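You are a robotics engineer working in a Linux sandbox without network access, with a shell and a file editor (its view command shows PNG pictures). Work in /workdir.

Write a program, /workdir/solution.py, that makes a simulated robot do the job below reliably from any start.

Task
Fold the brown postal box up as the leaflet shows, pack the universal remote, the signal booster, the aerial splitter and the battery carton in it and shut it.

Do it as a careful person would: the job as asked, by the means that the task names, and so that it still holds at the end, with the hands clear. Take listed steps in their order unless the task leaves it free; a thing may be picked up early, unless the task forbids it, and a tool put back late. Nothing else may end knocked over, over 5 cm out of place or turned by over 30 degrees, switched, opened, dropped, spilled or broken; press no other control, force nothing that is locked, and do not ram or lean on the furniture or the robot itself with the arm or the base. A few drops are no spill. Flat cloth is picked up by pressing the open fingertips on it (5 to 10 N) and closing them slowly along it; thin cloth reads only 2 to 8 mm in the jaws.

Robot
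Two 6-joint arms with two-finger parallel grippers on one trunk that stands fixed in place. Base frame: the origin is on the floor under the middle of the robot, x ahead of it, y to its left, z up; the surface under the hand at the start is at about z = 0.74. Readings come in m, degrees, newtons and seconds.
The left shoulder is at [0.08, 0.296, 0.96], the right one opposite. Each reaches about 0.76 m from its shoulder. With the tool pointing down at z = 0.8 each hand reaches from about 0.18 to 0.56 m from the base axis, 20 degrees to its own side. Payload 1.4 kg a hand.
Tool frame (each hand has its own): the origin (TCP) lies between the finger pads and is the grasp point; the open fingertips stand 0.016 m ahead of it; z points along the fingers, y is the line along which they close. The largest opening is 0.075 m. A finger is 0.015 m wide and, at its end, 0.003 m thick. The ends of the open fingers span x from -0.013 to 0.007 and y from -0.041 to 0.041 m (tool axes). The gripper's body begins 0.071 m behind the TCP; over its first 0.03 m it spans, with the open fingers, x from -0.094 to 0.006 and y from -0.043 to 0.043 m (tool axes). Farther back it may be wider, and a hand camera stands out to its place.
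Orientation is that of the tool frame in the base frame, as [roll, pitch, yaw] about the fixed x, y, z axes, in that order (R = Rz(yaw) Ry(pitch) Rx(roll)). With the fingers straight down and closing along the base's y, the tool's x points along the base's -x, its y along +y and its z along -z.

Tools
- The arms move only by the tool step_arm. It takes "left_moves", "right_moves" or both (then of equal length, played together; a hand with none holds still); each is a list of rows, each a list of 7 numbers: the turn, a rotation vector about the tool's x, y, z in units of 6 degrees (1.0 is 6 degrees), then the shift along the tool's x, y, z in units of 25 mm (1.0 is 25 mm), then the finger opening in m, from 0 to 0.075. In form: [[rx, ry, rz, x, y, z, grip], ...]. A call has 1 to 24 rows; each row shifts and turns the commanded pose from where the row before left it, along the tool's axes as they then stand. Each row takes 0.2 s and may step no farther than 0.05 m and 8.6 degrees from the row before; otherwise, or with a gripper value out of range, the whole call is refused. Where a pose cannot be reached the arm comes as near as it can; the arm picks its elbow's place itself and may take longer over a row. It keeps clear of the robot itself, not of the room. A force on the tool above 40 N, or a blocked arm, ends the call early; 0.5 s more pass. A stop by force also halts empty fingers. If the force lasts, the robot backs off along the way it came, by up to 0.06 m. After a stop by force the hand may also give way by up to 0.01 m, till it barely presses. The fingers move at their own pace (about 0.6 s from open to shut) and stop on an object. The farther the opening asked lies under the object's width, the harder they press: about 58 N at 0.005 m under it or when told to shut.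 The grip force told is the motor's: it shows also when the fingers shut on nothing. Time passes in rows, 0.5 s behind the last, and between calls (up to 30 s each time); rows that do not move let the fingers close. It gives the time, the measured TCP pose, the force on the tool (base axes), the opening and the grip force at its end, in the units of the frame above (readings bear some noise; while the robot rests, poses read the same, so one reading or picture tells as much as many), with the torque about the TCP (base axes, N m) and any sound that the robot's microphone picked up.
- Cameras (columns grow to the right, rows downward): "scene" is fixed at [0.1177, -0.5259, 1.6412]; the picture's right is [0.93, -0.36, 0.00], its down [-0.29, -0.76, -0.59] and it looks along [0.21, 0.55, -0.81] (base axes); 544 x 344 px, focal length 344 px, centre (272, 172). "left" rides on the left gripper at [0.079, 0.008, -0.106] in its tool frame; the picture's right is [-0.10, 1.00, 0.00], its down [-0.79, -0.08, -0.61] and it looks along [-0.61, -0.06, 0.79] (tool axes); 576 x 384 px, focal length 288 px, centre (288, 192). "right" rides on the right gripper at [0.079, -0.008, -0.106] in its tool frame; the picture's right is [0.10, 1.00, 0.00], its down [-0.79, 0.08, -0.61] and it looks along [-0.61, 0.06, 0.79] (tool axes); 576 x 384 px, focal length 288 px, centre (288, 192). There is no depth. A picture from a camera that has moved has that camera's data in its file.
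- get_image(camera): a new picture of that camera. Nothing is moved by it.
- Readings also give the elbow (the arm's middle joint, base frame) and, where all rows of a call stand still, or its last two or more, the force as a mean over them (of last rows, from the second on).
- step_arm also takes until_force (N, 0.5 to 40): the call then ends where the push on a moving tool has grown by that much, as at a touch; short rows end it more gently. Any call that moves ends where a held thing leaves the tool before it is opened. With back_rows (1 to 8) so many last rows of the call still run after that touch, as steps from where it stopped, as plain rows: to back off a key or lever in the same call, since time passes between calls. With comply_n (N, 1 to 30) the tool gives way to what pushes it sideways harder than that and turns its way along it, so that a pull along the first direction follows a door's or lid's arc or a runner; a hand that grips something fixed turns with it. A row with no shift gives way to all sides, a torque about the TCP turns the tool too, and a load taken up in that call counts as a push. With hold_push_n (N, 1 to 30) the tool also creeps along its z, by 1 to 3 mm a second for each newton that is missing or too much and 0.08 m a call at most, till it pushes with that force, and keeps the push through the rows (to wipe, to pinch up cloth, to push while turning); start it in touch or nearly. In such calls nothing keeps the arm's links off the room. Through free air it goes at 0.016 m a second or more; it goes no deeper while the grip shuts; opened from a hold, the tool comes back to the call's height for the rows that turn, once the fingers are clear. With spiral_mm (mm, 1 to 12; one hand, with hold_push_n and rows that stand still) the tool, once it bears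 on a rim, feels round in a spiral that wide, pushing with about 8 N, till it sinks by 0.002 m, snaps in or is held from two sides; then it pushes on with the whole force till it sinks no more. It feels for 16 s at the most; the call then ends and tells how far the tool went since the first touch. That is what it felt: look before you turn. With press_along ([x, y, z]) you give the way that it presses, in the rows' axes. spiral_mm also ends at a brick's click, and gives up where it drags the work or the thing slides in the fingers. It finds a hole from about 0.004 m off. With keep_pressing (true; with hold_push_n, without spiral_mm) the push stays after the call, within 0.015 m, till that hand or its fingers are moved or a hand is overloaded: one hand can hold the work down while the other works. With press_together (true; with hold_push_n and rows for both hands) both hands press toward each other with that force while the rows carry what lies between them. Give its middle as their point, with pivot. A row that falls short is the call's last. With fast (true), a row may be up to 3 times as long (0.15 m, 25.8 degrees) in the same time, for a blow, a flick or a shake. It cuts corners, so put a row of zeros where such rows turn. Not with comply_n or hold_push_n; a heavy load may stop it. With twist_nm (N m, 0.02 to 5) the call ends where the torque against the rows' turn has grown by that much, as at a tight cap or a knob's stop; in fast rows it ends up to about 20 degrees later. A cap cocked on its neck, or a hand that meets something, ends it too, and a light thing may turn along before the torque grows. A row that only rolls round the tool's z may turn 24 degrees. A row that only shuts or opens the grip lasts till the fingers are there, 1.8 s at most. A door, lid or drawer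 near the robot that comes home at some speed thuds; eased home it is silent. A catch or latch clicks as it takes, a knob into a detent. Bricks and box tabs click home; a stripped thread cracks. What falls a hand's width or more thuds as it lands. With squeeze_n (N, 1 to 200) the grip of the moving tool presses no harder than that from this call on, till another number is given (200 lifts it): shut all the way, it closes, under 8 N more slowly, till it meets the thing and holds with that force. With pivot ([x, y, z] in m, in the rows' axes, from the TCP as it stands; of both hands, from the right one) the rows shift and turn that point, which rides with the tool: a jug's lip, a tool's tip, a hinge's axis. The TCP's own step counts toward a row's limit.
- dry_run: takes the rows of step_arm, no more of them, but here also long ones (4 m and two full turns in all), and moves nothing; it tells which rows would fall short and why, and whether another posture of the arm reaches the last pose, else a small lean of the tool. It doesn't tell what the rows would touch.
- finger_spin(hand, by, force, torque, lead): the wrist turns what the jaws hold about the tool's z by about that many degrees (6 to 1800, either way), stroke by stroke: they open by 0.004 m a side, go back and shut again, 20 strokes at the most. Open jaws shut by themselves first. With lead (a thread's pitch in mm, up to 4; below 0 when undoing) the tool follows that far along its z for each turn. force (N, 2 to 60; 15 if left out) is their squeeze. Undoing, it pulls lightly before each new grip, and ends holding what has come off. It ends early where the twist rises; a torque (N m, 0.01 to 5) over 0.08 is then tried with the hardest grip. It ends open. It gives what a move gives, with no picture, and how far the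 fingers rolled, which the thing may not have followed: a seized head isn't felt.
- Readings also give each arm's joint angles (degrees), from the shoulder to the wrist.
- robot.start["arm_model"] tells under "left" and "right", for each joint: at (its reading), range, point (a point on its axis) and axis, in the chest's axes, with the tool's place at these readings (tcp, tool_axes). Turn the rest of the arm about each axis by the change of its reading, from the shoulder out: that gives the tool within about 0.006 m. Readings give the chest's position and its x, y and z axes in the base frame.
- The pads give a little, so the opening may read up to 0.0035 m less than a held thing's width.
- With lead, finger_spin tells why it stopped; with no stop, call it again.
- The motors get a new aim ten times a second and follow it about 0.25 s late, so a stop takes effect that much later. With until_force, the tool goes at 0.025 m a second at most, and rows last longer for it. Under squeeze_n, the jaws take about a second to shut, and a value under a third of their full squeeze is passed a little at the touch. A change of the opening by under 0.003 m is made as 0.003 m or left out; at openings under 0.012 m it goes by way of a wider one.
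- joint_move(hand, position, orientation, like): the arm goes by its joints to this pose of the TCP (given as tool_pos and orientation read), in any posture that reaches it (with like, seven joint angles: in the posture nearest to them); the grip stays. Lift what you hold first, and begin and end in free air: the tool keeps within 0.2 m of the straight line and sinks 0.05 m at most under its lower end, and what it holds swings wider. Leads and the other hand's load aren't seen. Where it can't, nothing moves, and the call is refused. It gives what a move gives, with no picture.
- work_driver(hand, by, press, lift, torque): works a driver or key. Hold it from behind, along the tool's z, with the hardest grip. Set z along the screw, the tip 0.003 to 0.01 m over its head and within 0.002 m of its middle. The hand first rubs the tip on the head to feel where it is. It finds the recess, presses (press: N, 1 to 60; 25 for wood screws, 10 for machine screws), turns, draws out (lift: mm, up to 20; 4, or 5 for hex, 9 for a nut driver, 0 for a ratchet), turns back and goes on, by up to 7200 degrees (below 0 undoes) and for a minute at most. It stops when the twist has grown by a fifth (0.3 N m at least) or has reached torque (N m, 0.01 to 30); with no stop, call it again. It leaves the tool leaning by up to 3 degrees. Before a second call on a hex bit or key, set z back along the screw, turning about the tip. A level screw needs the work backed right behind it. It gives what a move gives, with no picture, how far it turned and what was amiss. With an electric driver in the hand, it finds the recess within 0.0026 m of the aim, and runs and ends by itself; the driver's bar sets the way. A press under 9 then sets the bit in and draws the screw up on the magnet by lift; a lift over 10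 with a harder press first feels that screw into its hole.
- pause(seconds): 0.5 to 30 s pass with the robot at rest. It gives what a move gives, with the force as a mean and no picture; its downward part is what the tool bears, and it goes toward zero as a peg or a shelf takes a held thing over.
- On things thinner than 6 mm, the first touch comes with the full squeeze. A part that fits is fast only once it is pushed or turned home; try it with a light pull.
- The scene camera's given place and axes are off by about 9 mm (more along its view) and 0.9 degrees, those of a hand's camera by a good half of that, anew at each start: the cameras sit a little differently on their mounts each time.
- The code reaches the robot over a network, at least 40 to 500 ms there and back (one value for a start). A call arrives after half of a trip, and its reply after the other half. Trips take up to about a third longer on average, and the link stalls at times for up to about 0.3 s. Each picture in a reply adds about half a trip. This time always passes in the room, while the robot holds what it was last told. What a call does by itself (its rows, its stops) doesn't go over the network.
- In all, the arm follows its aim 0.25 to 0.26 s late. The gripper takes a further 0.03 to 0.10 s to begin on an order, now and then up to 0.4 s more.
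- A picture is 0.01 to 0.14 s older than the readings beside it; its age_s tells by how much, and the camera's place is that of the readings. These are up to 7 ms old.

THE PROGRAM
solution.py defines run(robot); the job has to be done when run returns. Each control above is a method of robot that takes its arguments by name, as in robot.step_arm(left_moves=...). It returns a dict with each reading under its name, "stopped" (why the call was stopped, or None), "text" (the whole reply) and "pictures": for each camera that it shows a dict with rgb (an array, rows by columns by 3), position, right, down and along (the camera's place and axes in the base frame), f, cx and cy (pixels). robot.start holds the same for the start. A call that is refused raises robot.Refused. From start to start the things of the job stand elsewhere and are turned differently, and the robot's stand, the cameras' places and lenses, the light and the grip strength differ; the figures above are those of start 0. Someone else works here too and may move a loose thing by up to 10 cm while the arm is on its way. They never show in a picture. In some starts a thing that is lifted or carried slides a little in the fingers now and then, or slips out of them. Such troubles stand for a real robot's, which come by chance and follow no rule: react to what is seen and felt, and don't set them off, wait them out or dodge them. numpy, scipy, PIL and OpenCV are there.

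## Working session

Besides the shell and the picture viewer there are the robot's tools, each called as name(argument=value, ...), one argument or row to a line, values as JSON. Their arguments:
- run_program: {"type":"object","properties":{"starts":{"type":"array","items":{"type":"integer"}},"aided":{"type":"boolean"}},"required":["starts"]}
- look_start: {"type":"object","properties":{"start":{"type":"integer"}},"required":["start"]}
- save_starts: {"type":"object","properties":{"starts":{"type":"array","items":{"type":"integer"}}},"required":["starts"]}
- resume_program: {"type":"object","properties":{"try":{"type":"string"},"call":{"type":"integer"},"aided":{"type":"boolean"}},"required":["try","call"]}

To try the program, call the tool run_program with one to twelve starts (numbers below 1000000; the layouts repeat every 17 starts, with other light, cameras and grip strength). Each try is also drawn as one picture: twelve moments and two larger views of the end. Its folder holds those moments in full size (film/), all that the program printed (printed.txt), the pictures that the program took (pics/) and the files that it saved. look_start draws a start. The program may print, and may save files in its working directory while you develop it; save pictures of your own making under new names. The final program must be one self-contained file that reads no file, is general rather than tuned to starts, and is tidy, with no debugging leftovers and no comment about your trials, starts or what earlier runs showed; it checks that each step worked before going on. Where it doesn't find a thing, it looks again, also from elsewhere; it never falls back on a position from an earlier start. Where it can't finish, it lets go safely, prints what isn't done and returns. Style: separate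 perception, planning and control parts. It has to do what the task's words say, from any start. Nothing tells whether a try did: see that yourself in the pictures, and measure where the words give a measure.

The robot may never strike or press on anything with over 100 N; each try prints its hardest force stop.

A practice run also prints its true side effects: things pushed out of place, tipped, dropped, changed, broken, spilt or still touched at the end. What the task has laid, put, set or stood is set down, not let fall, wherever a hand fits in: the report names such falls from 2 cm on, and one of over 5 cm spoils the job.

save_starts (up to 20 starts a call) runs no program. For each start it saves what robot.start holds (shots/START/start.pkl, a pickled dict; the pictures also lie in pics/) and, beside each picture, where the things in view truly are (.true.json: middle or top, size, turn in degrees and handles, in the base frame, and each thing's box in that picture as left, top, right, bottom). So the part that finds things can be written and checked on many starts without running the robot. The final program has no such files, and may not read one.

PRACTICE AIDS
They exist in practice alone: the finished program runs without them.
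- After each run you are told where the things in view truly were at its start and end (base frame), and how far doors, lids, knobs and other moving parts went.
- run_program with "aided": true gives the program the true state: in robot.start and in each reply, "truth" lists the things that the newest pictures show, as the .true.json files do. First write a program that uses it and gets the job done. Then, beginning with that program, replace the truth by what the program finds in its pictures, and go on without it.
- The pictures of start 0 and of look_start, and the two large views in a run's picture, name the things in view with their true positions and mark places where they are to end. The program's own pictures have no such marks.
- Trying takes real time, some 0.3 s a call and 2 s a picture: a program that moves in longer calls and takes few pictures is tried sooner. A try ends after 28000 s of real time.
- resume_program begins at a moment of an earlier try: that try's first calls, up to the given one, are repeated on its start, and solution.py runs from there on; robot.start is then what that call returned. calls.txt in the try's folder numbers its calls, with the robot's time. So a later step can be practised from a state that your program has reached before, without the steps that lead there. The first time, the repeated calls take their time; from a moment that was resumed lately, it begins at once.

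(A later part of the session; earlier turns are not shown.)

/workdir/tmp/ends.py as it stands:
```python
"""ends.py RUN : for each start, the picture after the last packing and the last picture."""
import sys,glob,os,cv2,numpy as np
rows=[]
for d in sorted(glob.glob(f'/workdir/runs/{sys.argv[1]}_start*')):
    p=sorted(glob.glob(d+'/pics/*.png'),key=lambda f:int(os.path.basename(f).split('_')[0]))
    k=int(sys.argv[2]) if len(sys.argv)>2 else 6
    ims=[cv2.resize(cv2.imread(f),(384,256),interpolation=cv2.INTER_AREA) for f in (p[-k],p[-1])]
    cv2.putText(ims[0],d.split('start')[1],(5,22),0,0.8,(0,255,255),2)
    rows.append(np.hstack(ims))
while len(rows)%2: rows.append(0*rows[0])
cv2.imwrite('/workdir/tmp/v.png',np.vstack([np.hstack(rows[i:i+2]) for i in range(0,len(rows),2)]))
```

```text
truly, at the start (base frame, m): brown postal box middle [0.321, 0.082, 0.741], turned -177.0 degrees; universal remote middle [0.435, 0.46, 0.749], turned -163.0 degrees; brown postal box inside top [0.321, 0.081, 0.743], turned -177.0 degrees; signal booster middle [0.614, -0.173, 0.751], turned -76.0 degrees; aerial splitter middle [0.363, -0.322, 0.748], turned 140.0 degrees; battery carton middle [0.243, 0.437, 0.748], turned -157.0 degrees; brown postal box inner wall middle [0.312, 0.244, 0.741], turned to -0.0 degrees (shut 90.0, open 0.0); brown postal box wall top middle [0.314, 0.216, 0.741], turned to -0.0 degrees (shut 90.0, open 0.0); brown postal box front wall middle [0.315, 0.188, 0.741], turned to -0.0 degrees (shut 90.0, open 0.0); brown postal box left front ear middle [0.441, 0.196, 0.741], turned to -0.0 degrees (shut 90.0, open 0.0); brown postal box left side middle [0.447, 0.089, 0.741], turned to 0.0 degrees (shut 90.0, open 0.0); brown postal box right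 side middle [0.195, 0.075, 0.741], turned to 0.0 degrees (shut 90.0, open 0.0); brown postal box lid flap middle [0.337, -0.221, 0.741], turned to 0.0 degrees (shut 90.0, open 0.0); brown postal box back wall middle [0.327, -0.024, 0.741], turned to -0.0 degrees (shut 90.0, open 0.0); brown postal box left back ear middle [0.452, -0.017, 0.741], turned to 0.0 degrees (shut 90.0, open 0.0); brown postal box right back ear middle [0.201, -0.03, 0.741], turned to 0.0 degrees (shut 90.0, open 0.0)
truly, at the end (base frame, m): brown postal box middle [0.399, 0.04, 0.741], turned 180.0 degrees; universal remote middle [0.402, 0.072, 0.752], turned 90.0 degrees; brown postal box inside top [0.399, 0.038, 0.743], turned 180.0 degrees; brown postal box wall top middle [0.4, 0.118, 0.79], turned to 92.6 degrees (shut 90.0, open 0.0); brown postal box front wall middle [0.4, 0.122, 0.766], turned to 89.4 degrees (shut 90.0, open 0.0); brown postal box inner wall middle [0.4, 0.115, 0.766], turned to 86.5 degrees (shut 90.0, open 0.0); brown postal box lid flap middle [0.4, 0.11, 0.764], turned to 84.8 degrees (shut 90.0, open 0.0); brown postal box back wall middle [0.399, -0.043, 0.766], turned to 87.6 degrees (shut 90.0, open 0.0); brown postal box lid middle [0.399, 0.033, 0.787], turned to 94.9 degrees (shut 90.0, open 0.0); brown postal box left side middle [0.501, 0.039, 0.766], turned to 89.7 degrees (shut 90.0, open 0.0)
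truly, parts that move: brown postal box inner wall turns from 90 (shut) to 0 (open) degrees: -0 at the start, -0 to 109.6 on the way, 86.5 at the end; brown postal box wall top turns from 90 (shut) to 0 (open) degrees: -0 at the start, -0 to 98 on the way, 92.6 at the end; brown postal box front wall turns from 90 (shut) to 0 (open) degrees: -0 at the start, -0.1 to 90.6 on the way, 89.4 at the end; brown postal box left front ear turns from 90 (shut) to 0 (open) degrees: -0 at the start, -48.6 to 167 on the way, 89.6 at the end; brown postal box left side turns from 90 (shut) to 0 (open) degrees: 0 at the start, 0 to 151.8 on the way, 89.7 at the end; brown postal box right side turns from 90 (shut) to 0 (open) degrees: 0 at the start, 0 to 158.1 on the way, 90.3 at the end; brown postal box lid flap turns from 90 (shut) to 0 (open) degrees: 0 at the start, 0 to 120.6 on the way, 84.8 at the end; brown postal box back wall turns from 90 (shut) to 0 (open) degrees: -0 at the start, -0 to 90.5 on the way, 87.6 at the end
The box is folded, packed and shut.

start 273: the program ran to its end; ended at 1133 s after 585 calls; force stops 0; side effects: none; picture: runs/148_start273/film.png
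truly, at the start (base frame, m): brown postal box middle [0.376, 0.072, 0.741], turned 159.0 degrees; universal remote middle [0.28, 0.308, 0.749], turned 118.0 degrees; brown postal box inside top [0.375, 0.07, 0.743], turned 159.0 degrees; signal booster middle [0.454, -0.416, 0.751], turned 97.0 degrees; aerial splitter middle [0.278, -0.353, 0.748], turned 133.0 degrees; battery carton middle [0.478, 0.362, 0.748], turned -97.0 degrees; brown postal box wall top middle [0.425, 0.197, 0.741], turned to -0.0 degrees (shut 90.0, open 0.0); brown postal box front wall middle [0.414, 0.171, 0.741], turned to -0.0 degrees (shut 90.0, open 0.0); brown postal box inner wall middle [0.434, 0.222, 0.741], turned to -0.0 degrees (shut 90.0, open 0.0); brown postal box right front ear middle [0.297, 0.218, 0.741], turned to -0.0 degrees (shut 90.0, open 0.0); brown postal box right side middle [0.258, 0.118, 0.741], turned to 0.0 degrees (shut 90.0, open 0.0); brown postal box left front ear middle [0.532, 0.126, 0.741], turned to -0.0 degrees (shut 90.0, open 0.0); brown postal box lid middle [0.301, -0.121, 0.741], turned to 0.0 degrees (shut 90.0, open 0.0); brown postal box right lid wing middle [0.192, -0.082, 0.741], turned to 0.0 degrees (shut 90.0, open 0.0); brown postal box back wall middle [0.337, -0.027, 0.741], turned to -0.0 degrees (shut 90.0, open 0.0); brown postal box right back ear middle [0.22, 0.019, 0.741], turned to 0.0 degrees (shut 90.0, open 0.0)
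truly, at the end (base frame, m): brown postal box middle [0.393, 0.055, 0.741], turned -179.0 degrees; universal remote middle [0.397, 0.088, 0.752], turned 90.0 degrees; brown postal box wall top middle [0.392, 0.134, 0.791], turned to 87.1 degrees (shut 90.0, open 0.0); brown postal box front wall middle [0.392, 0.137, 0.766], turned to 89.4 degrees (shut 90.0, open 0.0); brown postal box inner wall middle [0.392, 0.13, 0.767], turned to 92.1 degrees (shut 90.0, open 0.0); brown postal box lid flap middle [0.392, 0.126, 0.768], turned to 87.1 degrees (shut 90.0, open 0.0); brown postal box right side middle [0.291, 0.054, 0.766], turned to 89.3 degrees (shut 90.0, open 0.0); brown postal box right lid wing middle [0.296, 0.05, 0.771], turned to 90.2 degrees (shut 90.0, open 0.0); brown postal box lid middle [0.393, 0.049, 0.789], turned to 92.7 degrees (shut 90.0, open 0.0); brown postal box back wall middle [0.394, -0.027, 0.766], turned to 88.1 degrees (shut 90.0, open 0.0); brown postal box left side middle [0.495, 0.057, 0.766], turned to 89.3 degrees (shut 90.0, open 0.0)
truly, parts that move: brown postal box wall top turns from 90 (shut) to 0 (open) degrees: -0 at the start, -0 to 88.1 on the way, 87.1 at the end; brown postal box front wall turns from 90 (shut) to 0 (open) degrees: -0 at the start, -0.1 to 92 on the way, 89.4 at the end; brown postal box inner wall turns from 90 (shut) to 0 (open) degrees: -0 at the start, -0 to 122.9 on the way, 92.1 at the end; brown postal box right front ear turns from 90 (shut) to 0 (open) degrees: -0 at the start, -60.3 to 153.9 on the way, 89.6 at the end; brown postal box right side turns from 90 (shut) to 0 (open) degrees: 0 at the start, 0 to 155.4 on the way, 89.3 at the end; brown postal box left front ear turns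 from 90 (shut) to 0 (open) degrees: -0 at the start, -47.9 to 164 on the way, 89.6 at the end; brown postal box lid turns from 90 (shut) to 0 (open) degrees: 0 at the start, -2.9 to 92.7 on the way, 92.7 at the end; brown postal box right lid wing turns from 90 (shut) to 0 (open) degrees: 0 at the start, 0 to 165.1 on the way, 90.2 at the end
folding and locking the front wall: the inner wall does not fold down
folding and locking the front wall: the double wall is not between the fingers
The box is folded, packed and shut.

start 274: the program ran to its end; ended at 852 s after 501 calls; force stops 0; side effects: none; picture: runs/148_start274/film.png
truly, at the start (base frame, m): brown postal box middle [0.494, -0.02, 0.741], turned 163.0 degrees; universal remote middle [0.619, 0.35, 0.749], turned 53.0 degrees; brown postal box inside top [0.493, -0.021, 0.743], turned 163.0 degrees; signal booster middle [0.547, -0.428, 0.751], turned -12.0 degrees; aerial splitter middle [0.775, -0.311, 0.748], turned -102.0 degrees; battery carton middle [0.389, 0.297, 0.748], turned 36.0 degrees; brown postal box right front ear middle [0.403, 0.119, 0.741], turned to -0.0 degrees (shut 90.0, open 0.0); brown postal box right side middle [0.373, 0.016, 0.741], turned to 0.0 degrees (shut 90.0, open 0.0); brown postal box lid flap middle [0.407, -0.311, 0.741], turned to 0.0 degrees (shut 90.0, open 0.0); brown postal box right back ear middle [0.343, -0.085, 0.741], turned to 0.0 degrees (shut 90.0, open 0.0); brown postal box front wall middle [0.524, 0.082, 0.741], turned to -0.0 degrees (shut 90.0, open 0.0); brown postal box wall top middle [0.532, 0.109, 0.741], turned to -0.0 degrees (shut 90.0, open 0.0); brown postal box inner wall middle [0.54, 0.135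, 0.741], turned to -0.0 degrees (shut 90.0, open 0.0); brown postal box right lid wing middle [0.323, -0.188, 0.741], turned to 0.0 degrees (shut 90.0, open 0.0); brown postal box back wall middle [0.463, -0.122, 0.741], turned to -0.0 degrees (shut 90.0, open 0.0); brown postal box lid middle [0.435, -0.218, 0.741], turned to 0.0 degrees (shut 90.0, open 0.0)
truly, at the end (base frame, m): brown postal box middle [0.417, 0.011, 0.741], turned 178.0 degrees; universal remote middle [0.421, 0.042, 0.752], turned 87.0 degrees; brown postal box inside top [0.417, 0.009, 0.743], turned 178.0 degrees; aerial splitter middle [0.356, -0.01, 0.751], turned -93.0 degrees; battery carton middle [0.396, -0.017, 0.751], turned -2.0 degrees; brown postal box wall top middle [0.42, 0.089, 0.79], turned to 91.9 degrees (shut 90.0, open 0.0); brown postal box front wall middle [0.42, 0.092, 0.766], turned to 89.4 degrees (shut 90.0, open 0.0); brown postal box back wall middle [0.414, -0.071, 0.766], turned to 88.8 degrees (shut 90.0, open 0.0); brown postal box inner wall middle [0.42, 0.085, 0.766], turned to 87.3 degrees (shut 90.0, open 0.0); brown postal box lid flap middle [0.42, 0.081, 0.764], turned to 86.3 degrees (shut 90.0, open 0.0); brown postal box right side middle [0.316, 0.014, 0.766], turned to 89.7 degrees (shut 90.0, open 0.0); brown postal box lid middle [0.417, 0.005, 0.787], turned to 93.6 degrees (shut 90.0, open 0.0); brown postal box left side middle [0.519, 0.007, 0.766], turned to 89.5 degrees (shut 90.0, open 0.0)
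truly, parts that move: brown postal box right front ear turns from 90 (shut) to 0 (open) degrees: -0 at the start, -69.4 to 161.9 on the way, 89.6 at the end; brown postal box right side turns from 90 (shut) to 0 (open) degrees: 0 at the start, 0 to 158.1 on the way, 89.7 at the end; brown postal box lid flap turns from 90 (shut) to 0 (open) degrees: 0 at the start, 0 to 118.2 on the way, 86.3 at the end; brown postal box right back ear turns from 90 (shut) to 0 (open) degrees: 0 at the start, -69.3 to 161.7 on the way, 90 at the end; brown postal box front wall turns from 90 (shut) to 0 (open) degrees: -0 at the start, -0.1 to 90.6 on the way, 89.4 at the end; brown postal box wall top turns from 90 (shut) to 0 (open) degrees: -0 at the start, -0 to 98 on the way, 91.9 at the end; brown postal box inner wall turns from 90 (shut) to 0 (open) degrees: -0 at the start, -0 to 109.6 on the way, 87.3 at the end; brown postal box right lid wing turns from 90 (shut) to 0 (open) degrees: 0 at the start, 0 to 165.4 on the way, 90.6 at the end
The box is folded, packed and shut.

start 275: the program ran to its end; ended at 1045 s after 549 calls; force stops 1, the hardest at 40 N; side effects: none; picture: runs/148_start275/film.png
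truly, at the start (base frame, m): brown postal box middle [0.416, -0.015, 0.741], turned 144.0 degrees; universal remote middle [0.456, 0.324, 0.749], turned 77.0 degrees; brown postal box inside top [0.415, -0.016, 0.743], turned 144.0 degrees; signal booster middle [0.535, -0.367, 0.751], turned -104.0 degrees; aerial splitter middle [0.405, -0.43, 0.748], turned 140.0 degrees; battery carton middle [0.327, 0.412, 0.748], turned -145.0 degrees; brown postal box right front ear middle [0.377, 0.146, 0.741], turned to -0.0 degrees (shut 90.0, open 0.0); brown postal box right side middle [0.313, 0.059, 0.741], turned to 0.0 degrees (shut 90.0, open 0.0); brown postal box wall top middle [0.494, 0.094, 0.741], turned to -0.0 degrees (shut 90.0, open 0.0); brown postal box front wall middle [0.478, 0.071, 0.741], turned to -0.0 degrees (shut 90.0, open 0.0); brown postal box inner wall middle [0.511, 0.116, 0.741], turned to -0.0 degrees (shut 90.0, open 0.0); brown postal box lid middle [0.294, -0.182, 0.741], turned to -0.0 degrees (shut 90.0, open 0.0); brown postal box back wall middle [0.353, -0.101, 0.741], turned to -0.0 degrees (shut 90.0, open 0.0); brown postal box right lid wing middle [0.198, -0.117, 0.741], turned to 0.0 degrees (shut 90.0, open 0.0); brown postal box right back ear middle [0.251, -0.026, 0.741], turned to 0.0 degrees (shut 90.0, open 0.0); brown postal box left lid wing middle [0.385, -0.253, 0.741], turned to 0.0 degrees (shut 90.0, open 0.0)
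truly, at the end (base frame, m): brown postal box middle [0.413, 0.033, 0.741], turned 178.0 degrees; universal remote middle [0.415, 0.064, 0.752], turned 86.0 degrees; brown postal box wall top middle [0.416, 0.112, 0.79], turned to 91.7 degrees (shut 90.0, open 0.0); brown postal box front wall middle [0.416, 0.115, 0.766], turned to 89.4 degrees (shut 90.0, open 0.0); brown postal box inner wall middle [0.416, 0.108, 0.766], turned to 87.5 degrees (shut 90.0, open 0.0); brown postal box lid flap middle [0.415, 0.103, 0.767], turned to 86.2 degrees (shut 90.0, open 0.0); brown postal box right side middle [0.311, 0.037, 0.766], turned to 89.4 degrees (shut 90.0, open 0.0); brown postal box back wall middle [0.41, -0.049, 0.766], turned to 87.5 degrees (shut 90.0, open 0.0); brown postal box lid middle [0.413, 0.026, 0.789], turned to 93.5 degrees (shut 90.0, open 0.0); brown postal box left side middle [0.515, 0.029, 0.766], turned to 89.4 degrees (shut 90.0, open 0.0)
truly, parts that move: brown postal box right front ear turns from 90 (shut) to 0 (open) degrees: -0 at the start, -62.9 to 164.8 on the way, 89.6 at the end; brown postal box right side turns from 90 (shut) to 0 (open) degrees: 0 at the start, 0 to 156.1 on the way, 89.4 at the end; brown postal box wall top turns from 90 (shut) to 0 (open) degrees: -0 at the start, -0 to 98 on the way, 91.7 at the end; brown postal box front wall turns from 90 (shut) to 0 (open) degrees: -0 at the start, -0.1 to 90.5 on the way, 89.4 at the end; brown postal box inner wall turns from 90 (shut) to 0 (open) degrees: -0 at the start, -0 to 109.8 on the way, 87.5 at the end; brown postal box lid turns from 90 (shut) to 0 (open) degrees: -0 at the start, -2.8 to 93.5 on the way, 93.5 at the end; brown postal box back wall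 turns from 90 (shut) to 0 (open) degrees: -0 at the start, -0 to 90.5 on the way, 87.5 at the end; brown postal box right lid wing turns from 90 (shut) to 0 (open) degrees: 0 at the start, 0 to 165.9 on the way, 91 at the end
folding the lid's near wing: stopped in row 4 (right hand): the force on the tool passed its limit at 40 N (the readings are from after the stop); the commanded pose is now the measured one
The box is folded, packed and shut.

start 276: the program ran to its end; ended at 894 s after 504 calls; force stops 0; side effects: none; picture: runs/148_start276/film.png
truly, at the start (base frame, m): brown postal box middle [0.48, 0.056, 0.741], turned 172.0 degrees; universal remote middle [0.419, 0.32, 0.749], turned 147.0 degrees; brown postal box inside top [0.48, 0.054, 0.743], turned 172.0 degrees; signal booster middle [0.597, -0.412, 0.751], turned 109.0 degrees; aerial splitter middle [0.45, -0.407, 0.748], turned 167.0 degrees; battery carton middle [0.384, 0.442, 0.748], turned -27.0 degrees; brown postal box right front ear middle [0.37, 0.18, 0.741], turned to -0.0 degrees (shut 90.0, open 0.0); brown postal box right side middle [0.355, 0.073, 0.741], turned to 0.0 degrees (shut 90.0, open 0.0); brown postal box front wall middle [0.495, 0.161, 0.741], turned to -0.0 degrees (shut 90.0, open 0.0); brown postal box wall top middle [0.499, 0.189, 0.741], turned to -0.0 degrees (shut 90.0, open 0.0); brown postal box inner wall middle [0.502, 0.216, 0.741], turned to -0.0 degrees (shut 90.0, open 0.0); brown postal box right lid wing middle [0.336, -0.136, 0.741], turned to 0.0 degrees (shut 90.0, open 0.0); brown postal box right back ear middle [0.34, -0.031, 0.741], turned to 0.0 degrees (shut 90.0, open 0.0); brown postal box lid middle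 [0.451, -0.149, 0.741], turned to 0.0 degrees (shut 90.0, open 0.0); brown postal box back wall middle [0.465, -0.049, 0.741], turned to -0.0 degrees (shut 90.0, open 0.0); brown postal box lid flap middle [0.437, -0.245, 0.741], turned to 0.0 degrees (shut 90.0, open 0.0)
truly, at the end (base frame, m): brown postal box middle [0.413, 0.018, 0.741], turned 180.0 degrees; universal remote middle [0.414, 0.045, 0.752], turned 90.0 degrees; brown postal box inside top [0.413, 0.016, 0.743], turned 180.0 degrees; signal booster middle [0.46, -0.017, 0.754], turned 91.0 degrees; aerial splitter middle [0.352, -0.011, 0.751], turned -91.0 degrees; battery carton middle [0.391, -0.015, 0.751], turned -1.0 degrees; brown postal box wall top middle [0.414, 0.096, 0.79], turned to 93.7 degrees (shut 90.0, open 0.0); brown postal box front wall middle [0.414, 0.099, 0.766], turned to 89.4 degrees (shut 90.0, open 0.0); brown postal box inner wall middle [0.414, 0.092, 0.766], turned to 85.4 degrees (shut 90.0, open 0.0); brown postal box lid flap middle [0.414, 0.088, 0.764], turned to 84.8 degrees (shut 90.0, open 0.0); brown postal box right back ear middle [0.339, -0.06, 0.766], turned to 89.5 degrees (shut 90.0, open 0.0); brown postal box back wall middle [0.413, -0.065, 0.766], turned to 87.6 degrees (shut 90.0, open 0.0); brown postal box right side middle [0.312, 0.018, 0.766], turned to 90.2 degrees (shut 90.0, open 0.0); brown postal box lid middle [0.413, 0.011, 0.787], turned to 94.9 degrees (shut 90.0, open 0.0); brown postal box left side middle [0.515, 0.017, 0.766], turned to 89.7 degrees (shut 90.0, open 0.0)
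truly, parts that move: brown postal box right front ear turns from 90 (shut) to 0 (open) degrees: -0 at the start, -72 to 154.4 on the way, 89.6 at the end; brown postal box right side turns from 90 (shut) to 0 (open) degrees: 0 at the start, 0 to 158.9 on the way, 90.2 at the end; brown postal box front wall turns from 90 (shut) to 0 (open) degrees: -0 at the start, -0.1 to 90.8 on the way, 89.4 at the end; brown postal box wall top turns from 90 (shut) to 0 (open) degrees: -0 at the start, -0 to 97.9 on the way, 93.7 at the end; brown postal box inner wall turns from 90 (shut) to 0 (open) degrees: -0 at the start, -1.2 to 110.1 on the way, 85.4 at the end; brown postal box right lid wing turns from 90 (shut) to 0 (open) degrees: 0 at the start, 0 to 167.8 on the way, 91 at the end; brown postal box right back ear turns from 90 (shut) to 0 (open) degrees: 0 at the start, -71.9 to 161.8 on the way, 89.5 at the end; brown postal box lid turns from 90 (shut) to 0 (open) degrees: 0 at the start, -2.8 to 94.9 on the way, 94.9 at the end
The box is folded, packed and shut.

start 277: the program ran to its end; ended at 1028 s after 545 calls; force stops 0; side effects: none; picture: runs/148_start277/film.png
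truly, at the start (base frame, m): brown postal box middle [0.462, 0.125, 0.741], turned 144.0 degrees; universal remote middle [0.465, 0.396, 0.749], turned -81.0 degrees; brown postal box inside top [0.461, 0.124, 0.743], turned 144.0 degrees; signal booster middle [0.347, -0.259, 0.751], turned 83.0 degrees; aerial splitter middle [0.572, -0.388, 0.748], turned -14.0 degrees; battery carton middle [0.631, 0.327, 0.748], turned -41.0 degrees; brown postal box lid middle [0.339, -0.041, 0.741], turned to -0.0 degrees (shut 90.0, open 0.0); brown postal box lid flap middle [0.282, -0.119, 0.741], turned to 0.0 degrees (shut 90.0, open 0.0); brown postal box left lid wing middle [0.431, -0.113, 0.741], turned to 0.0 degrees (shut 90.0, open 0.0); brown postal box right back ear middle [0.298, 0.115, 0.741], turned to 0.0 degrees (shut 90.0, open 0.0); brown postal box right lid wing middle [0.244, 0.025, 0.741], turned to 0.0 degrees (shut 90.0, open 0.0); brown postal box back wall middle [0.399, 0.04, 0.741], turned to -0.0 degrees (shut 90.0, open 0.0); brown postal box right side middle [0.36, 0.2, 0.741], turned to 0.0 degrees (shut 90.0, open 0.0); brown postal box left back ear middle [0.501, -0.034, 0.741], turned to 0.0 degrees (shut 90.0, open 0.0); brown postal box right front ear middle [0.424, 0.287, 0.741], turned to -0.0 degrees (shut 90.0, open 0.0); brown postal box front wall middle [0.525, 0.211, 0.741], turned to -0.0 degrees (shut 90.0, open 0.0)
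truly, at the end (base frame, m): brown postal box middle [0.392, 0.051, 0.741], turned -178.0 degrees; universal remote middle [0.392, 0.08, 0.752], turned -88.0 degrees; brown postal box inside top [0.392, 0.049, 0.743], turned -178.0 degrees; signal booster middle [0.437, 0.022, 0.754], turned 93.0 degrees; aerial splitter middle [0.334, 0.024, 0.751], turned -88.0 degrees; battery carton middle [0.375, 0.023, 0.751], turned 2.0 degrees; brown postal box wall top middle [0.388, 0.129, 0.79], turned to 93.4 degrees (shut 90.0, open 0.0); brown postal box front wall middle [0.388, 0.133, 0.766], turned to 89.4 degrees (shut 90.0, open 0.0); brown postal box inner wall middle [0.388, 0.126, 0.766], turned to 85.7 degrees (shut 90.0, open 0.0); brown postal box lid flap middle [0.389, 0.121, 0.767], turned to 85.8 degrees (shut 90.0, open 0.0); brown postal box right side middle [0.29, 0.047, 0.766], turned to 90.1 degrees (shut 90.0, open 0.0); brown postal box lid middle [0.392, 0.044, 0.789], turned to 93.9 degrees (shut 90.0, open 0.0); brown postal box back wall middle [0.395, -0.032, 0.766], turned to 87.5 degrees (shut 90.0, open 0.0); brown postal box left side middle [0.493, 0.055, 0.766], turned to 89.6 degrees (shut 90.0, open 0.0)
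truly, parts that move: brown postal box lid turns from 90 (shut) to 0 (open) degrees: -0 at the start, -2.9 to 93.9 on the way, 93.9 at the end; brown postal box lid flap turns from 90 (shut) to 0 (open) degrees: 0 at the start, 0 to 122 on the way, 85.8 at the end; brown postal box left lid wing turns from 90 (shut) to 0 (open) degrees: 0 at the start, 0 to 172 on the way, 96.6 at the end; brown postal box right back ear turns from 90 (shut) to 0 (open) degrees: 0 at the start, -70.2 to 161.3 on the way, 89.4 at the end; brown postal box right lid wing turns from 90 (shut) to 0 (open) degrees: 0 at the start, 0 to 166.6 on the way, 91.5 at the end; brown postal box back wall turns from 90 (shut) to 0 (open) degrees: -0 at the start, -0 to 90.5 on the way, 87.5 at the end; brown postal box right side turns from 90 (shut) to 0 (open) degrees: 0 at the start, 0 to 158.4 on the way, 90.1 at the end; brown postal box left back ear turns from 90 (shut) to 0 (open) degrees: 0 at the start, -39.5 to 164.8 on the way, 89.4 at the end
The box is folded, packed and shut.
```

```bash
cd /workdir; python tmp/ends.py 148
```

```text
(no output)
```

View /workdir/tmp/v.png

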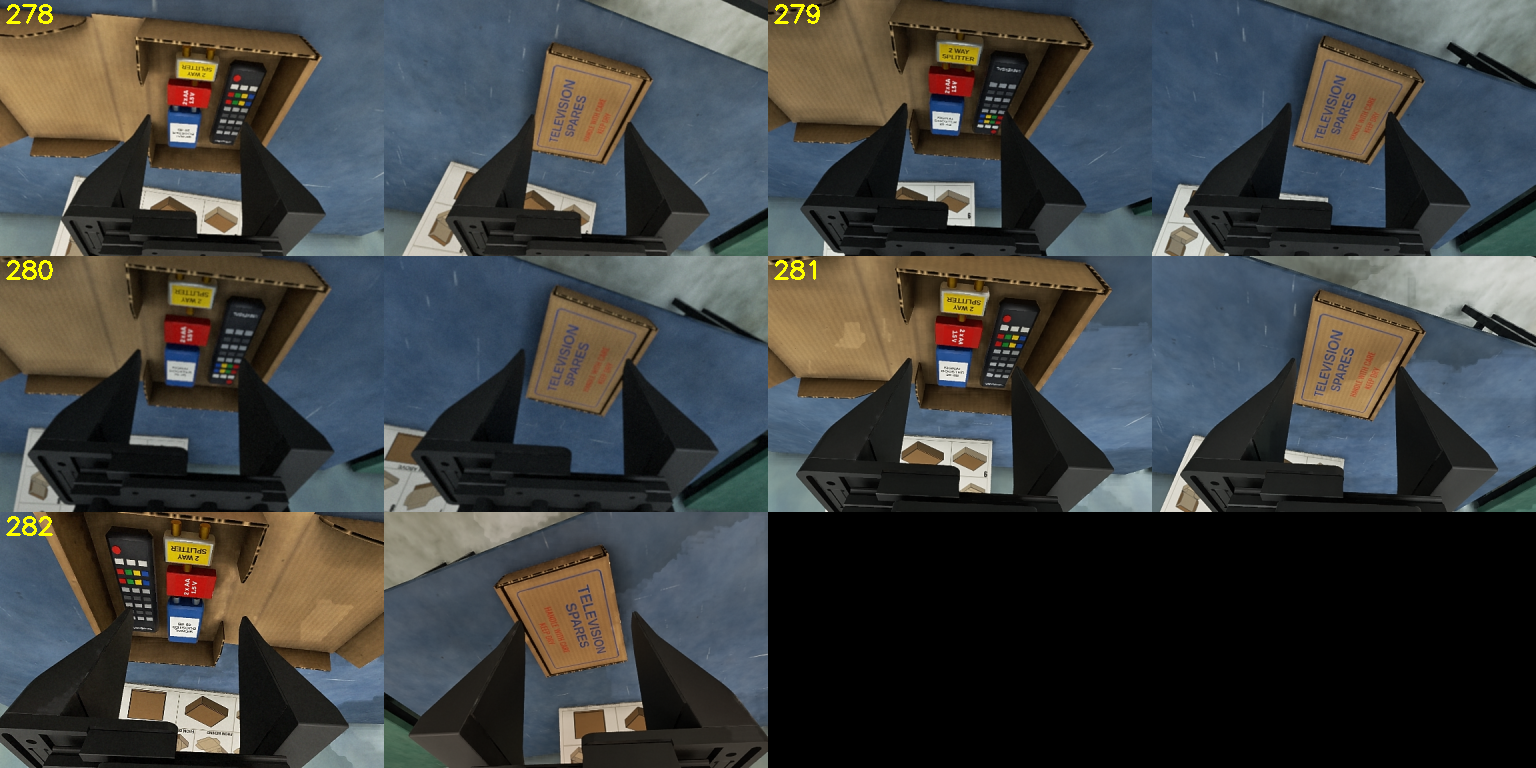

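run_program(
  starts=[278,279,280,281,282],
)

```text
start 278: the program ran to its end; ended at 1096 s after 635 calls; force stops 0; side effects: none; picture: runs/149_start278/film.png
truly, at the start (base frame, m): brown postal box middle [0.461, 0.094, 0.741], turned 163.0 degrees; universal remote middle [0.282, 0.493, 0.749], turned -175.0 degrees; brown postal box inside top [0.46, 0.092, 0.743], turned 163.0 degrees; signal booster middle [0.4, -0.316, 0.751], turned -91.0 degrees; aerial splitter middle [0.292, -0.272, 0.748], turned -33.0 degrees; battery carton middle [0.551, 0.384, 0.748], turned 138.0 degrees; brown postal box right lid wing middle [0.289, -0.074, 0.741], turned to 0.0 degrees (shut 90.0, open 0.0); brown postal box right back ear middle [0.309, 0.029, 0.741], turned to 0.0 degrees (shut 90.0, open 0.0); brown postal box lid middle [0.401, -0.105, 0.741], turned to 0.0 degrees (shut 90.0, open 0.0); brown postal box back wall middle [0.43, -0.008, 0.741], turned to -0.0 degrees (shut 90.0, open 0.0); brown postal box right front ear middle [0.371, 0.233, 0.741], turned to -0.0 degrees (shut 90.0, open 0.0); brown postal box lid flap middle [0.373, -0.197, 0.741], turned to 0.0 degrees (shut 90.0, open 0.0); brown postal box right side middle [0.34, 0.13, 0.741], turned to 0.0 degrees (shut 90.0, open 0.0); brown postal box wall top middle [0.499, 0.223, 0.741], turned to -0.0 degrees (shut 90.0, open 0.0); brown postal box front wall middle [0.491, 0.196, 0.741], turned to -0.0 degrees (shut 90.0, open 0.0); brown postal box inner wall middle [0.507, 0.249, 0.741], turned to -0.0 degrees (shut 90.0, open 0.0)
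truly, at the end (base frame, m): brown postal box middle [0.385, 0.049, 0.741], turned -178.0 degrees; universal remote middle [0.384, 0.083, 0.752], turned 91.0 degrees; brown postal box inside top [0.386, 0.048, 0.743], turned -178.0 degrees; brown postal box wall top middle [0.383, 0.128, 0.79], turned to 93.8 degrees (shut 90.0, open 0.0); brown postal box front wall middle [0.383, 0.131, 0.766], turned to 89.4 degrees (shut 90.0, open 0.0); brown postal box inner wall middle [0.383, 0.124, 0.766], turned to 85.4 degrees (shut 90.0, open 0.0); brown postal box lid flap middle [0.383, 0.12, 0.766], turned to 85.5 degrees (shut 90.0, open 0.0); brown postal box right side middle [0.284, 0.046, 0.766], turned to 89.7 degrees (shut 90.0, open 0.0); brown postal box lid middle [0.386, 0.042, 0.788], turned to 94.2 degrees (shut 90.0, open 0.0); brown postal box back wall middle [0.388, -0.033, 0.766], turned to 87.6 degrees (shut 90.0, open 0.0); brown postal box left side middle [0.487, 0.053, 0.766], turned to 89.7 degrees (shut 90.0, open 0.0)
truly, parts that move: brown postal box right lid wing turns from 90 (shut) to 0 (open) degrees: 0 at the start, 0 to 170.6 on the way, 91 at the end; brown postal box right back ear turns from 90 (shut) to 0 (open) degrees: 0 at the start, -67.2 to 161.3 on the way, 90 at the end; brown postal box lid turns from 90 (shut) to 0 (open) degrees: 0 at the start, -2.7 to 94.2 on the way, 94.2 at the end; brown postal box back wall turns from 90 (shut) to 0 (open) degrees: -0 at the start, -0 to 90.5 on the way, 87.6 at the end; brown postal box right front ear turns from 90 (shut) to 0 (open) degrees: -0 at the start, -67.2 to 150.2 on the way, 89.6 at the end; brown postal box lid flap turns from 90 (shut) to 0 (open) degrees: 0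 at the start, 0 to 120.6 on the way, 85.5 at the end; brown postal box right side turns from 90 (shut) to 0 (open) degrees: 0 at the start, 0 to 157.5 on the way, 89.7 at the end; brown postal box wall top turns from 90 (shut) to 0 (open) degrees: -0 at the start, -0 to 97.8 on the way, 93.8 at the end
packing the battery carton: the battery carton slipped out of the fingers
packing the battery carton: the battery carton slipped out of the fingers
packing the aerial splitter: the aerial splitter slipped out of the fingers
The box is folded, packed and shut.

start 279: the program ran to its end; ended at 960 s after 550 calls; force stops 0; side effects: none; picture: runs/149_start279/film.png
truly, at the start (base frame, m): brown postal box middle [0.467, -0.047, 0.741], turned -179.0 degrees; universal remote middle [0.653, 0.247, 0.749], turned -47.0 degrees; brown postal box inside top [0.467, -0.048, 0.743], turned -179.0 degrees; signal booster middle [0.535, -0.536, 0.751], turned 4.0 degrees; aerial splitter middle [0.481, -0.442, 0.748], turned 26.0 degrees; battery carton middle [0.398, 0.268, 0.748], turned 91.0 degrees; brown postal box right front ear middle [0.339, 0.059, 0.741], turned to -0.0 degrees (shut 90.0, open 0.0); brown postal box right lid wing middle [0.354, -0.259, 0.741], turned to 0.0 degrees (shut 90.0, open 0.0); brown postal box right side middle [0.34, -0.048, 0.741], turned to 0.0 degrees (shut 90.0, open 0.0); brown postal box wall top middle [0.465, 0.087, 0.741], turned to -0.0 degrees (shut 90.0, open 0.0); brown postal box inner wall middle [0.464, 0.115, 0.741], turned to -0.0 degrees (shut 90.0, open 0.0); brown postal box front wall middle [0.465, 0.06, 0.741], turned to -0.0 degrees (shut 90.0, open 0.0); brown postal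 box right back ear middle [0.342, -0.154, 0.741], turned to 0.0 degrees (shut 90.0, open 0.0); brown postal box lid middle [0.47, -0.254, 0.741], turned to 0.0 degrees (shut 90.0, open 0.0); brown postal box lid flap middle [0.471, -0.35, 0.741], turned to 0.0 degrees (shut 90.0, open 0.0); brown postal box back wall middle [0.468, -0.153, 0.741], turned to -0.0 degrees (shut 90.0, open 0.0)
truly, at the end (base frame, m): brown postal box middle [0.39, 0.014, 0.741], turned 177.0 degrees; universal remote middle [0.398, 0.044, 0.752], turned -93.0 degrees; brown postal box inside top [0.39, 0.012, 0.743], turned 177.0 degrees; brown postal box wall top middle [0.395, 0.092, 0.791], turned to 87.8 degrees (shut 90.0, open 0.0); brown postal box front wall middle [0.395, 0.096, 0.766], turned to 89.4 degrees (shut 90.0, open 0.0); brown postal box inner wall middle [0.395, 0.089, 0.767], turned to 91.4 degrees (shut 90.0, open 0.0); brown postal box lid flap middle [0.394, 0.084, 0.764], turned to 85.5 degrees (shut 90.0, open 0.0); brown postal box back wall middle [0.386, -0.068, 0.766], turned to 88.1 degrees (shut 90.0, open 0.0); brown postal box right side middle [0.289, 0.02, 0.766], turned to 89.6 degrees (shut 90.0, open 0.0); brown postal box right lid wing middle [0.293, 0.015, 0.768], turned to 89.9 degrees (shut 90.0, open 0.0); brown postal box lid middle [0.39, 0.007, 0.787], turned to 94.3 degrees (shut 90.0, open 0.0); brown postal box left side middle [0.492, 0.009, 0.766], turned to 89.6 degrees (shut 90.0, open 0.0)
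truly, parts that move: brown postal box right front ear turns from 90 (shut) to 0 (open) degrees: -0 at the start, -72.9 to 149.8 on the way, 89.6 at the end; brown postal box right lid wing turns from 90 (shut) to 0 (open) degrees: 0 at the start, 0 to 163.8 on the way, 89.9 at the end; brown postal box right side turns from 90 (shut) to 0 (open) degrees: 0 at the start, 0 to 159.2 on the way, 89.6 at the end; brown postal box wall top turns from 90 (shut) to 0 (open) degrees: -0 at the start, -0 to 89.4 on the way, 87.8 at the end; brown postal box inner wall turns from 90 (shut) to 0 (open) degrees: -0 at the start, -0 to 122.8 on the way, 91.4 at the end; brown postal box front wall turns from 90 (shut) to 0 (open) degrees: -0 at the start, -0.1 to 91.4 on the way, 89.4 at the end; brown postal box right back ear turns from 90 (shut) to 0 (open) degrees: 0 at the start, -72.9 to 162.3 on the way, 90 at the end; brown postal box lid turns from 90 (shut) to 0 (open) degrees: 0 at the start, -2.9 to 94.3 on the way, 94.3 at the end
The box is folded, packed and shut.

start 280: the program ran to its end; ended at 935 s after 576 calls; force stops 0; side effects: none; picture: runs/149_start280/film.png
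truly, at the start (base frame, m): brown postal box middle [0.484, -0.038, 0.741], turned 166.0 degrees; universal remote middle [0.585, 0.243, 0.749], turned -122.0 degrees; brown postal box inside top [0.484, -0.04, 0.743], turned 166.0 degrees; signal booster middle [0.361, -0.453, 0.751], turned -3.0 degrees; aerial splitter middle [0.636, -0.262, 0.748], turned -102.0 degrees; battery carton middle [0.351, 0.227, 0.748], turned 82.0 degrees; brown postal box right side middle [0.362, -0.007, 0.741], turned to 0.0 degrees (shut 90.0, open 0.0); brown postal box right front ear middle [0.389, 0.097, 0.741], turned to -0.0 degrees (shut 90.0, open 0.0); brown postal box right back ear middle [0.336, -0.109, 0.741], turned to 0.0 degrees (shut 90.0, open 0.0); brown postal box lid flap middle [0.409, -0.332, 0.741], turned to 0.0 degrees (shut 90.0, open 0.0); brown postal box front wall middle [0.511, 0.065, 0.741], turned to -0.0 degrees (shut 90.0, open 0.0); brown postal box wall top middle [0.518, 0.092, 0.741], turned to -0.0 degrees (shut 90.0, open 0.0); brown postal box inner wall middle [0.524, 0.119, 0.741], turned to -0.0 degrees (shut 90.0, open 0.0); brown postal box right lid wing middle [0.32, -0.213, 0.741], turned to 0.0 degrees (shut 90.0, open 0.0); brown postal box back wall middle [0.458, -0.141, 0.741], turned to -0.0 degrees (shut 90.0, open 0.0); brown postal box lid middle [0.433, -0.239, 0.741], turned to 0.0 degrees (shut 90.0, open 0.0)
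truly, at the end (base frame, m): brown postal box middle [0.387, 0.046, 0.741], turned 178.0 degrees; universal remote middle [0.391, 0.077, 0.752], turned -92.0 degrees; brown postal box inside top [0.387, 0.044, 0.743], turned 178.0 degrees; battery carton middle [0.368, 0.018, 0.751], turned 178.0 degrees; brown postal box wall top middle [0.389, 0.124, 0.79], turned to 92.6 degrees (shut 90.0, open 0.0); brown postal box front wall middle [0.39, 0.127, 0.766], turned to 89.4 degrees (shut 90.0, open 0.0); brown postal box inner wall middle [0.389, 0.12, 0.766], turned to 86.6 degrees (shut 90.0, open 0.0); brown postal box lid flap middle [0.389, 0.116, 0.767], turned to 85.9 degrees (shut 90.0, open 0.0); brown postal box right side middle [0.285, 0.049, 0.766], turned to 89.5 degrees (shut 90.0, open 0.0); brown postal box right lid wing middle [0.29, 0.044, 0.77], turned to 90.7 degrees (shut 90.0, open 0.0); brown postal box lid middle [0.387, 0.039, 0.789], turned to 93.8 degrees (shut 90.0, open 0.0); brown postal box back wall middle [0.384, -0.037, 0.766], turned to 87.5 degrees (shut 90.0, open 0.0); brown postal box left side middle [0.489, 0.043, 0.766], turned to 89.5 degrees (shut 90.0, open 0.0)
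truly, parts that move: brown postal box right side turns from 90 (shut) to 0 (open) degrees: 0 at the start, 0 to 158 on the way, 89.5 at the end; brown postal box right front ear turns from 90 (shut) to 0 (open) degrees: -0 at the start, -68.9 to 160.6 on the way, 89.6 at the end; brown postal box right back ear turns from 90 (shut) to 0 (open) degrees: 0 at the start, -68.9 to 163.5 on the way, 89.4 at the end; brown postal box lid flap turns from 90 (shut) to 0 (open) degrees: 0 at the start, 0 to 123.1 on the way, 85.9 at the end; brown postal box front wall turns from 90 (shut) to 0 (open) degrees: -0 at the start, -0.1 to 90.7 on the way, 89.4 at the end; brown postal box wall top turns from 90 (shut) to 0 (open) degrees: -0 at the start, -0 to 98 on the way, 92.6 at the end; brown postal box inner wall turns from 90 (shut) to 0 (open) degrees: -0 at the start, -0 to 110.3 on the way, 86.6 at the end; brown postal box right lid wing turns from 90 (shut) to 0 (open) degrees: 0 at the start, 0 to 172 on the way, 90.7 at the end
raising the far side: the battery carton slipped out of the fingers
packing the battery carton: the battery carton slipped out of the fingers
The box is folded, packed and shut.

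start 281: the program ran to its end; ended at 902 s after 504 calls; force stops 0; side effects: none; picture: runs/149_start281/film.png
truly, at the start (base frame, m): brown postal box middle [0.499, 0.039, 0.741], turned 167.0 degrees; universal remote middle [0.713, 0.33, 0.749], turned 151.0 degrees; brown postal box inside top [0.499, 0.038, 0.743], turned 167.0 degrees; signal booster middle [0.583, -0.364, 0.751], turned 38.0 degrees; aerial splitter middle [0.352, -0.393, 0.748], turned 171.0 degrees; battery carton middle [0.468, 0.328, 0.748], turned -60.0 degrees; brown postal box right lid wing middle [0.337, -0.138, 0.741], turned to 0.0 degrees (shut 90.0, open 0.0); brown postal box right side middle [0.376, 0.069, 0.741], turned to 0.0 degrees (shut 90.0, open 0.0); brown postal box right back ear middle [0.352, -0.034, 0.741], turned to 0.0 degrees (shut 90.0, open 0.0); brown postal box right front ear middle [0.401, 0.173, 0.741], turned to -0.0 degrees (shut 90.0, open 0.0); brown postal box lid middle [0.451, -0.162, 0.741], turned to 0.0 degrees (shut 90.0, open 0.0); brown postal box back wall middle [0.474, -0.064, 0.741], turned to -0.0 degrees (shut 90.0, open 0.0); brown postal box lid flap middle [0.428, -0.256, 0.741], turned to 0.0 degrees (shut 90.0, open 0.0); brown postal box front wall middle [0.524, 0.143, 0.741], turned to -0.0 degrees (shut 90.0, open 0.0); brown postal box wall top middle [0.53, 0.17, 0.741], turned to -0.0 degrees (shut 90.0, open 0.0); brown postal box inner wall middle [0.536, 0.197, 0.741], turned to -0.0 degrees (shut 90.0, open 0.0)
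truly, at the end (base frame, m): brown postal box middle [0.381, 0.03, 0.741], turned 179.0 degrees; universal remote middle [0.385, 0.061, 0.752], turned 89.0 degrees; brown postal box inside top [0.381, 0.028, 0.743], turned 179.0 degrees; brown postal box wall top middle [0.382, 0.108, 0.79], turned to 91.9 degrees (shut 90.0, open 0.0); brown postal box front wall middle [0.382, 0.112, 0.766], turned to 89.4 degrees (shut 90.0, open 0.0); brown postal box inner wall middle [0.382, 0.104, 0.766], turned to 87.3 degrees (shut 90.0, open 0.0); brown postal box lid flap middle [0.382, 0.1, 0.768], turned to 86.4 degrees (shut 90.0, open 0.0); brown postal box back wall middle [0.38, -0.053, 0.766], turned to 87.5 degrees (shut 90.0, open 0.0); brown postal box lid middle [0.381, 0.023, 0.789], turned to 93.2 degrees (shut 90.0, open 0.0); brown postal box left side middle [0.483, 0.028, 0.766], turned to 89.4 degrees (shut 90.0, open 0.0)
truly, parts that move: brown postal box right lid wing turns from 90 (shut) to 0 (open) degrees: 0 at the start, 0 to 165.3 on the way, 90.2 at the end; brown postal box right side turns from 90 (shut) to 0 (open) degrees: 0 at the start, 0 to 158.2 on the way, 90.3 at the end; brown postal box right back ear turns from 90 (shut) to 0 (open) degrees: 0 at the start, -69.5 to 160.1 on the way, 89.5 at the end; brown postal box right front ear turns from 90 (shut) to 0 (open) degrees: -0 at the start, -69.5 to 155.4 on the way, 89.6 at the end; brown postal box lid turns from 90 (shut) to 0 (open) degrees: 0 at the start, -2.8 to 93.2 on the way, 93.2 at the end; brown postal box back wall turns from 90 (shut) to 0 (open) degrees: -0 at the start, -0 to 90.5 on the way, 87.5 at the end; brown postal box lid flap turns from 90 (shut) to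 0 (open) degrees: 0 at the start, 0 to 122.5 on the way, 86.4 at the end; brown postal box front wall turns from 90 (shut) to 0 (open) degrees: -0 at the start, -0 to 90.6 on the way, 89.4 at the end
The box is folded, packed and shut.

start 282: the program ran to its end; ended at 1048 s after 601 calls; force stops 1, the hardest at 40 N; side effects: none; picture: runs/149_start282/film.png
truly, at the start (base frame, m): brown postal box middle [0.477, 0.044, 0.741], turned -22.0 degrees; universal remote middle [0.414, 0.37, 0.749], turned 121.0 degrees; brown postal box inside top [0.478, 0.046, 0.743], turned -22.0 degrees; signal booster middle [0.53, -0.235, 0.751], turned -69.0 degrees; aerial splitter middle [0.345, -0.188, 0.748], turned -57.0 degrees; battery carton middle [0.513, 0.482, 0.748], turned -163.0 degrees; brown postal box left front ear middle [0.32, -0.01, 0.741], turned to -0.0 degrees (shut 90.0, open 0.0); brown postal box left back ear middle [0.398, 0.189, 0.741], turned to 0.0 degrees (shut 90.0, open 0.0); brown postal box left side middle [0.36, 0.09, 0.741], turned to 0.0 degrees (shut 90.0, open 0.0); brown postal box left lid wing middle [0.446, 0.282, 0.741], turned to 0.0 degrees (shut 90.0, open 0.0); brown postal box inner wall middle [0.418, -0.106, 0.741], turned to -0.0 degrees (shut 90.0, open 0.0); brown postal box wall top middle [0.428, -0.081, 0.741], turned to -0.0 degrees (shut 90.0, open 0.0); brown postal box front wall middle [0.438, -0.055, 0.741], turned to -0.0 degrees (shut 90.0, open 0.0); brown postal box back wall middle [0.516, 0.143, 0.741], turned to -0.0 degrees (shut 90.0, open 0.0); brown postal box lid middle [0.553, 0.237, 0.741], turned to 0.0 degrees (shut 90.0, open 0.0); brown postal box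 lid flap middle [0.588, 0.327, 0.741], turned to 0.0 degrees (shut 90.0, open 0.0)
truly, at the end (base frame, m): brown postal box middle [0.413, -0.046, 0.741], turned -2.0 degrees; brown postal box wall top middle [0.411, -0.124, 0.79], turned to 92.0 degrees (shut 90.0, open 0.0); brown postal box front wall middle [0.411, -0.128, 0.766], turned to 89.4 degrees (shut 90.0, open 0.0); brown postal box inner wall middle [0.411, -0.121, 0.766], turned to 87.2 degrees (shut 90.0, open 0.0); brown postal box lid flap middle [0.411, -0.116, 0.768], turned to 86.3 degrees (shut 90.0, open 0.0); brown postal box left side middle [0.311, -0.043, 0.766], turned to 89.4 degrees (shut 90.0, open 0.0); brown postal box left lid wing middle [0.316, -0.039, 0.77], turned to 89.9 degrees (shut 90.0, open 0.0); brown postal box back wall middle [0.415, 0.037, 0.766], turned to 87.5 degrees (shut 90.0, open 0.0); brown postal box lid middle [0.413, -0.039, 0.789], turned to 93.4 degrees (shut 90.0, open 0.0); brown postal box right side middle [0.515, -0.049, 0.766], turned to 89.4 degrees (shut 90.0, open 0.0)
truly, parts that move: brown postal box left front ear turns from 90 (shut) to 0 (open) degrees: -0 at the start, -66.9 to 157.7 on the way, 89.6 at the end; brown postal box left back ear turns from 90 (shut) to 0 (open) degrees: 0 at the start, -66.8 to 164.4 on the way, 89.4 at the end; brown postal box left side turns from 90 (shut) to 0 (open) degrees: 0 at the start, 0 to 157.4 on the way, 89.4 at the end; brown postal box left lid wing turns from 90 (shut) to 0 (open) degrees: 0 at the start, 0 to 162.8 on the way, 89.9 at the end; brown postal box inner wall turns from 90 (shut) to 0 (open) degrees: -0 at the start, -0 to 108.6 on the way, 87.2 at the end; brown postal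 box wall top turns from 90 (shut) to 0 (open) degrees: -0 at the start, -0 to 97.3 on the way, 92 at the end; brown postal box front wall turns from 90 (shut) to 0 (open) degrees: -0 at the start, -0.1 to 90.6 on the way, 89.4 at the end; brown postal box back wall turns from 90 (shut) to 0 (open) degrees: -0 at the start, -0 to 90.5 on the way, 87.5 at the end
raising the far side: stopped in row 8 (right hand): the force on the tool passed its limit at 40 N (the readings are from after the stop); the commanded pose is now the measured one
packing the battery carton: the battery carton slipped out of the fingers
The box is folded, packed and shut.
```

```bash
cd /workdir; cmp solution.py backup/solution_148.py && echo same; python tmp/ends.py 149; cat tmp/piccall.py; cat tmp/pv.py; for s in 278 280 282; do echo $s; grep -n joint runs/149_start$s/calls.txt | awk '{printf "%s ",$1}'; echo; done
```

```text
same
import sys,glob,os
d=f'/workdir/runs/{sys.argv[1]}'
p=sorted((os.path.basename(f)[:-4] for f in glob.glob(d+'/pics/*.png')),key=lambda s:int(s.split('_')[0]))[3:]
c=[l.split()[0] for l in open(d+'/calls.txt') if 'get_image' in l]
print(len(p),len(c),' '.join(f'{a}={b}' for a,b in zip(p,c) if int(sys.argv[2])<=int(a.split('_')[0])<=int(sys.argv[3])))
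"""pv.py RUNDIR cols scale n,n,... : montage of the program's own pictures."""
import sys,glob,cv2,numpy as np
d,cols,sc=sys.argv[1],int(sys.argv[2]),float(sys.argv[3]); ims=[]
for n in sys.argv[4].split(','):
    f=glob.glob(f'/workdir/runs/{d}/pics/{int(n):03d}_*.png')[0]; im=cv2.resize(cv2.imread(f),(int(576*sc),int(384*sc)),interpolation=cv2.INTER_AREA)
    cv2.putText(im,f.split('/')[-1][:-4],(5,20),0,.7,(0,255,255),2); ims.append(im)
while len(ims)%cols: ims.append(0*ims[0])
cv2.imwrite('/workdir/tmp/v.png',np.vstack([np.hstack(ims[i:i+cols]) for i in range(0,len(ims),cols)]))
278
453:453 455:455 478:478 480:480 572:572 578:578 
280
58:58 60:60 449:449 451:451 569:569 572:572 
282
123:123 126:126 325:325 327:327 485:485 491:491 594:594 597:597 
```

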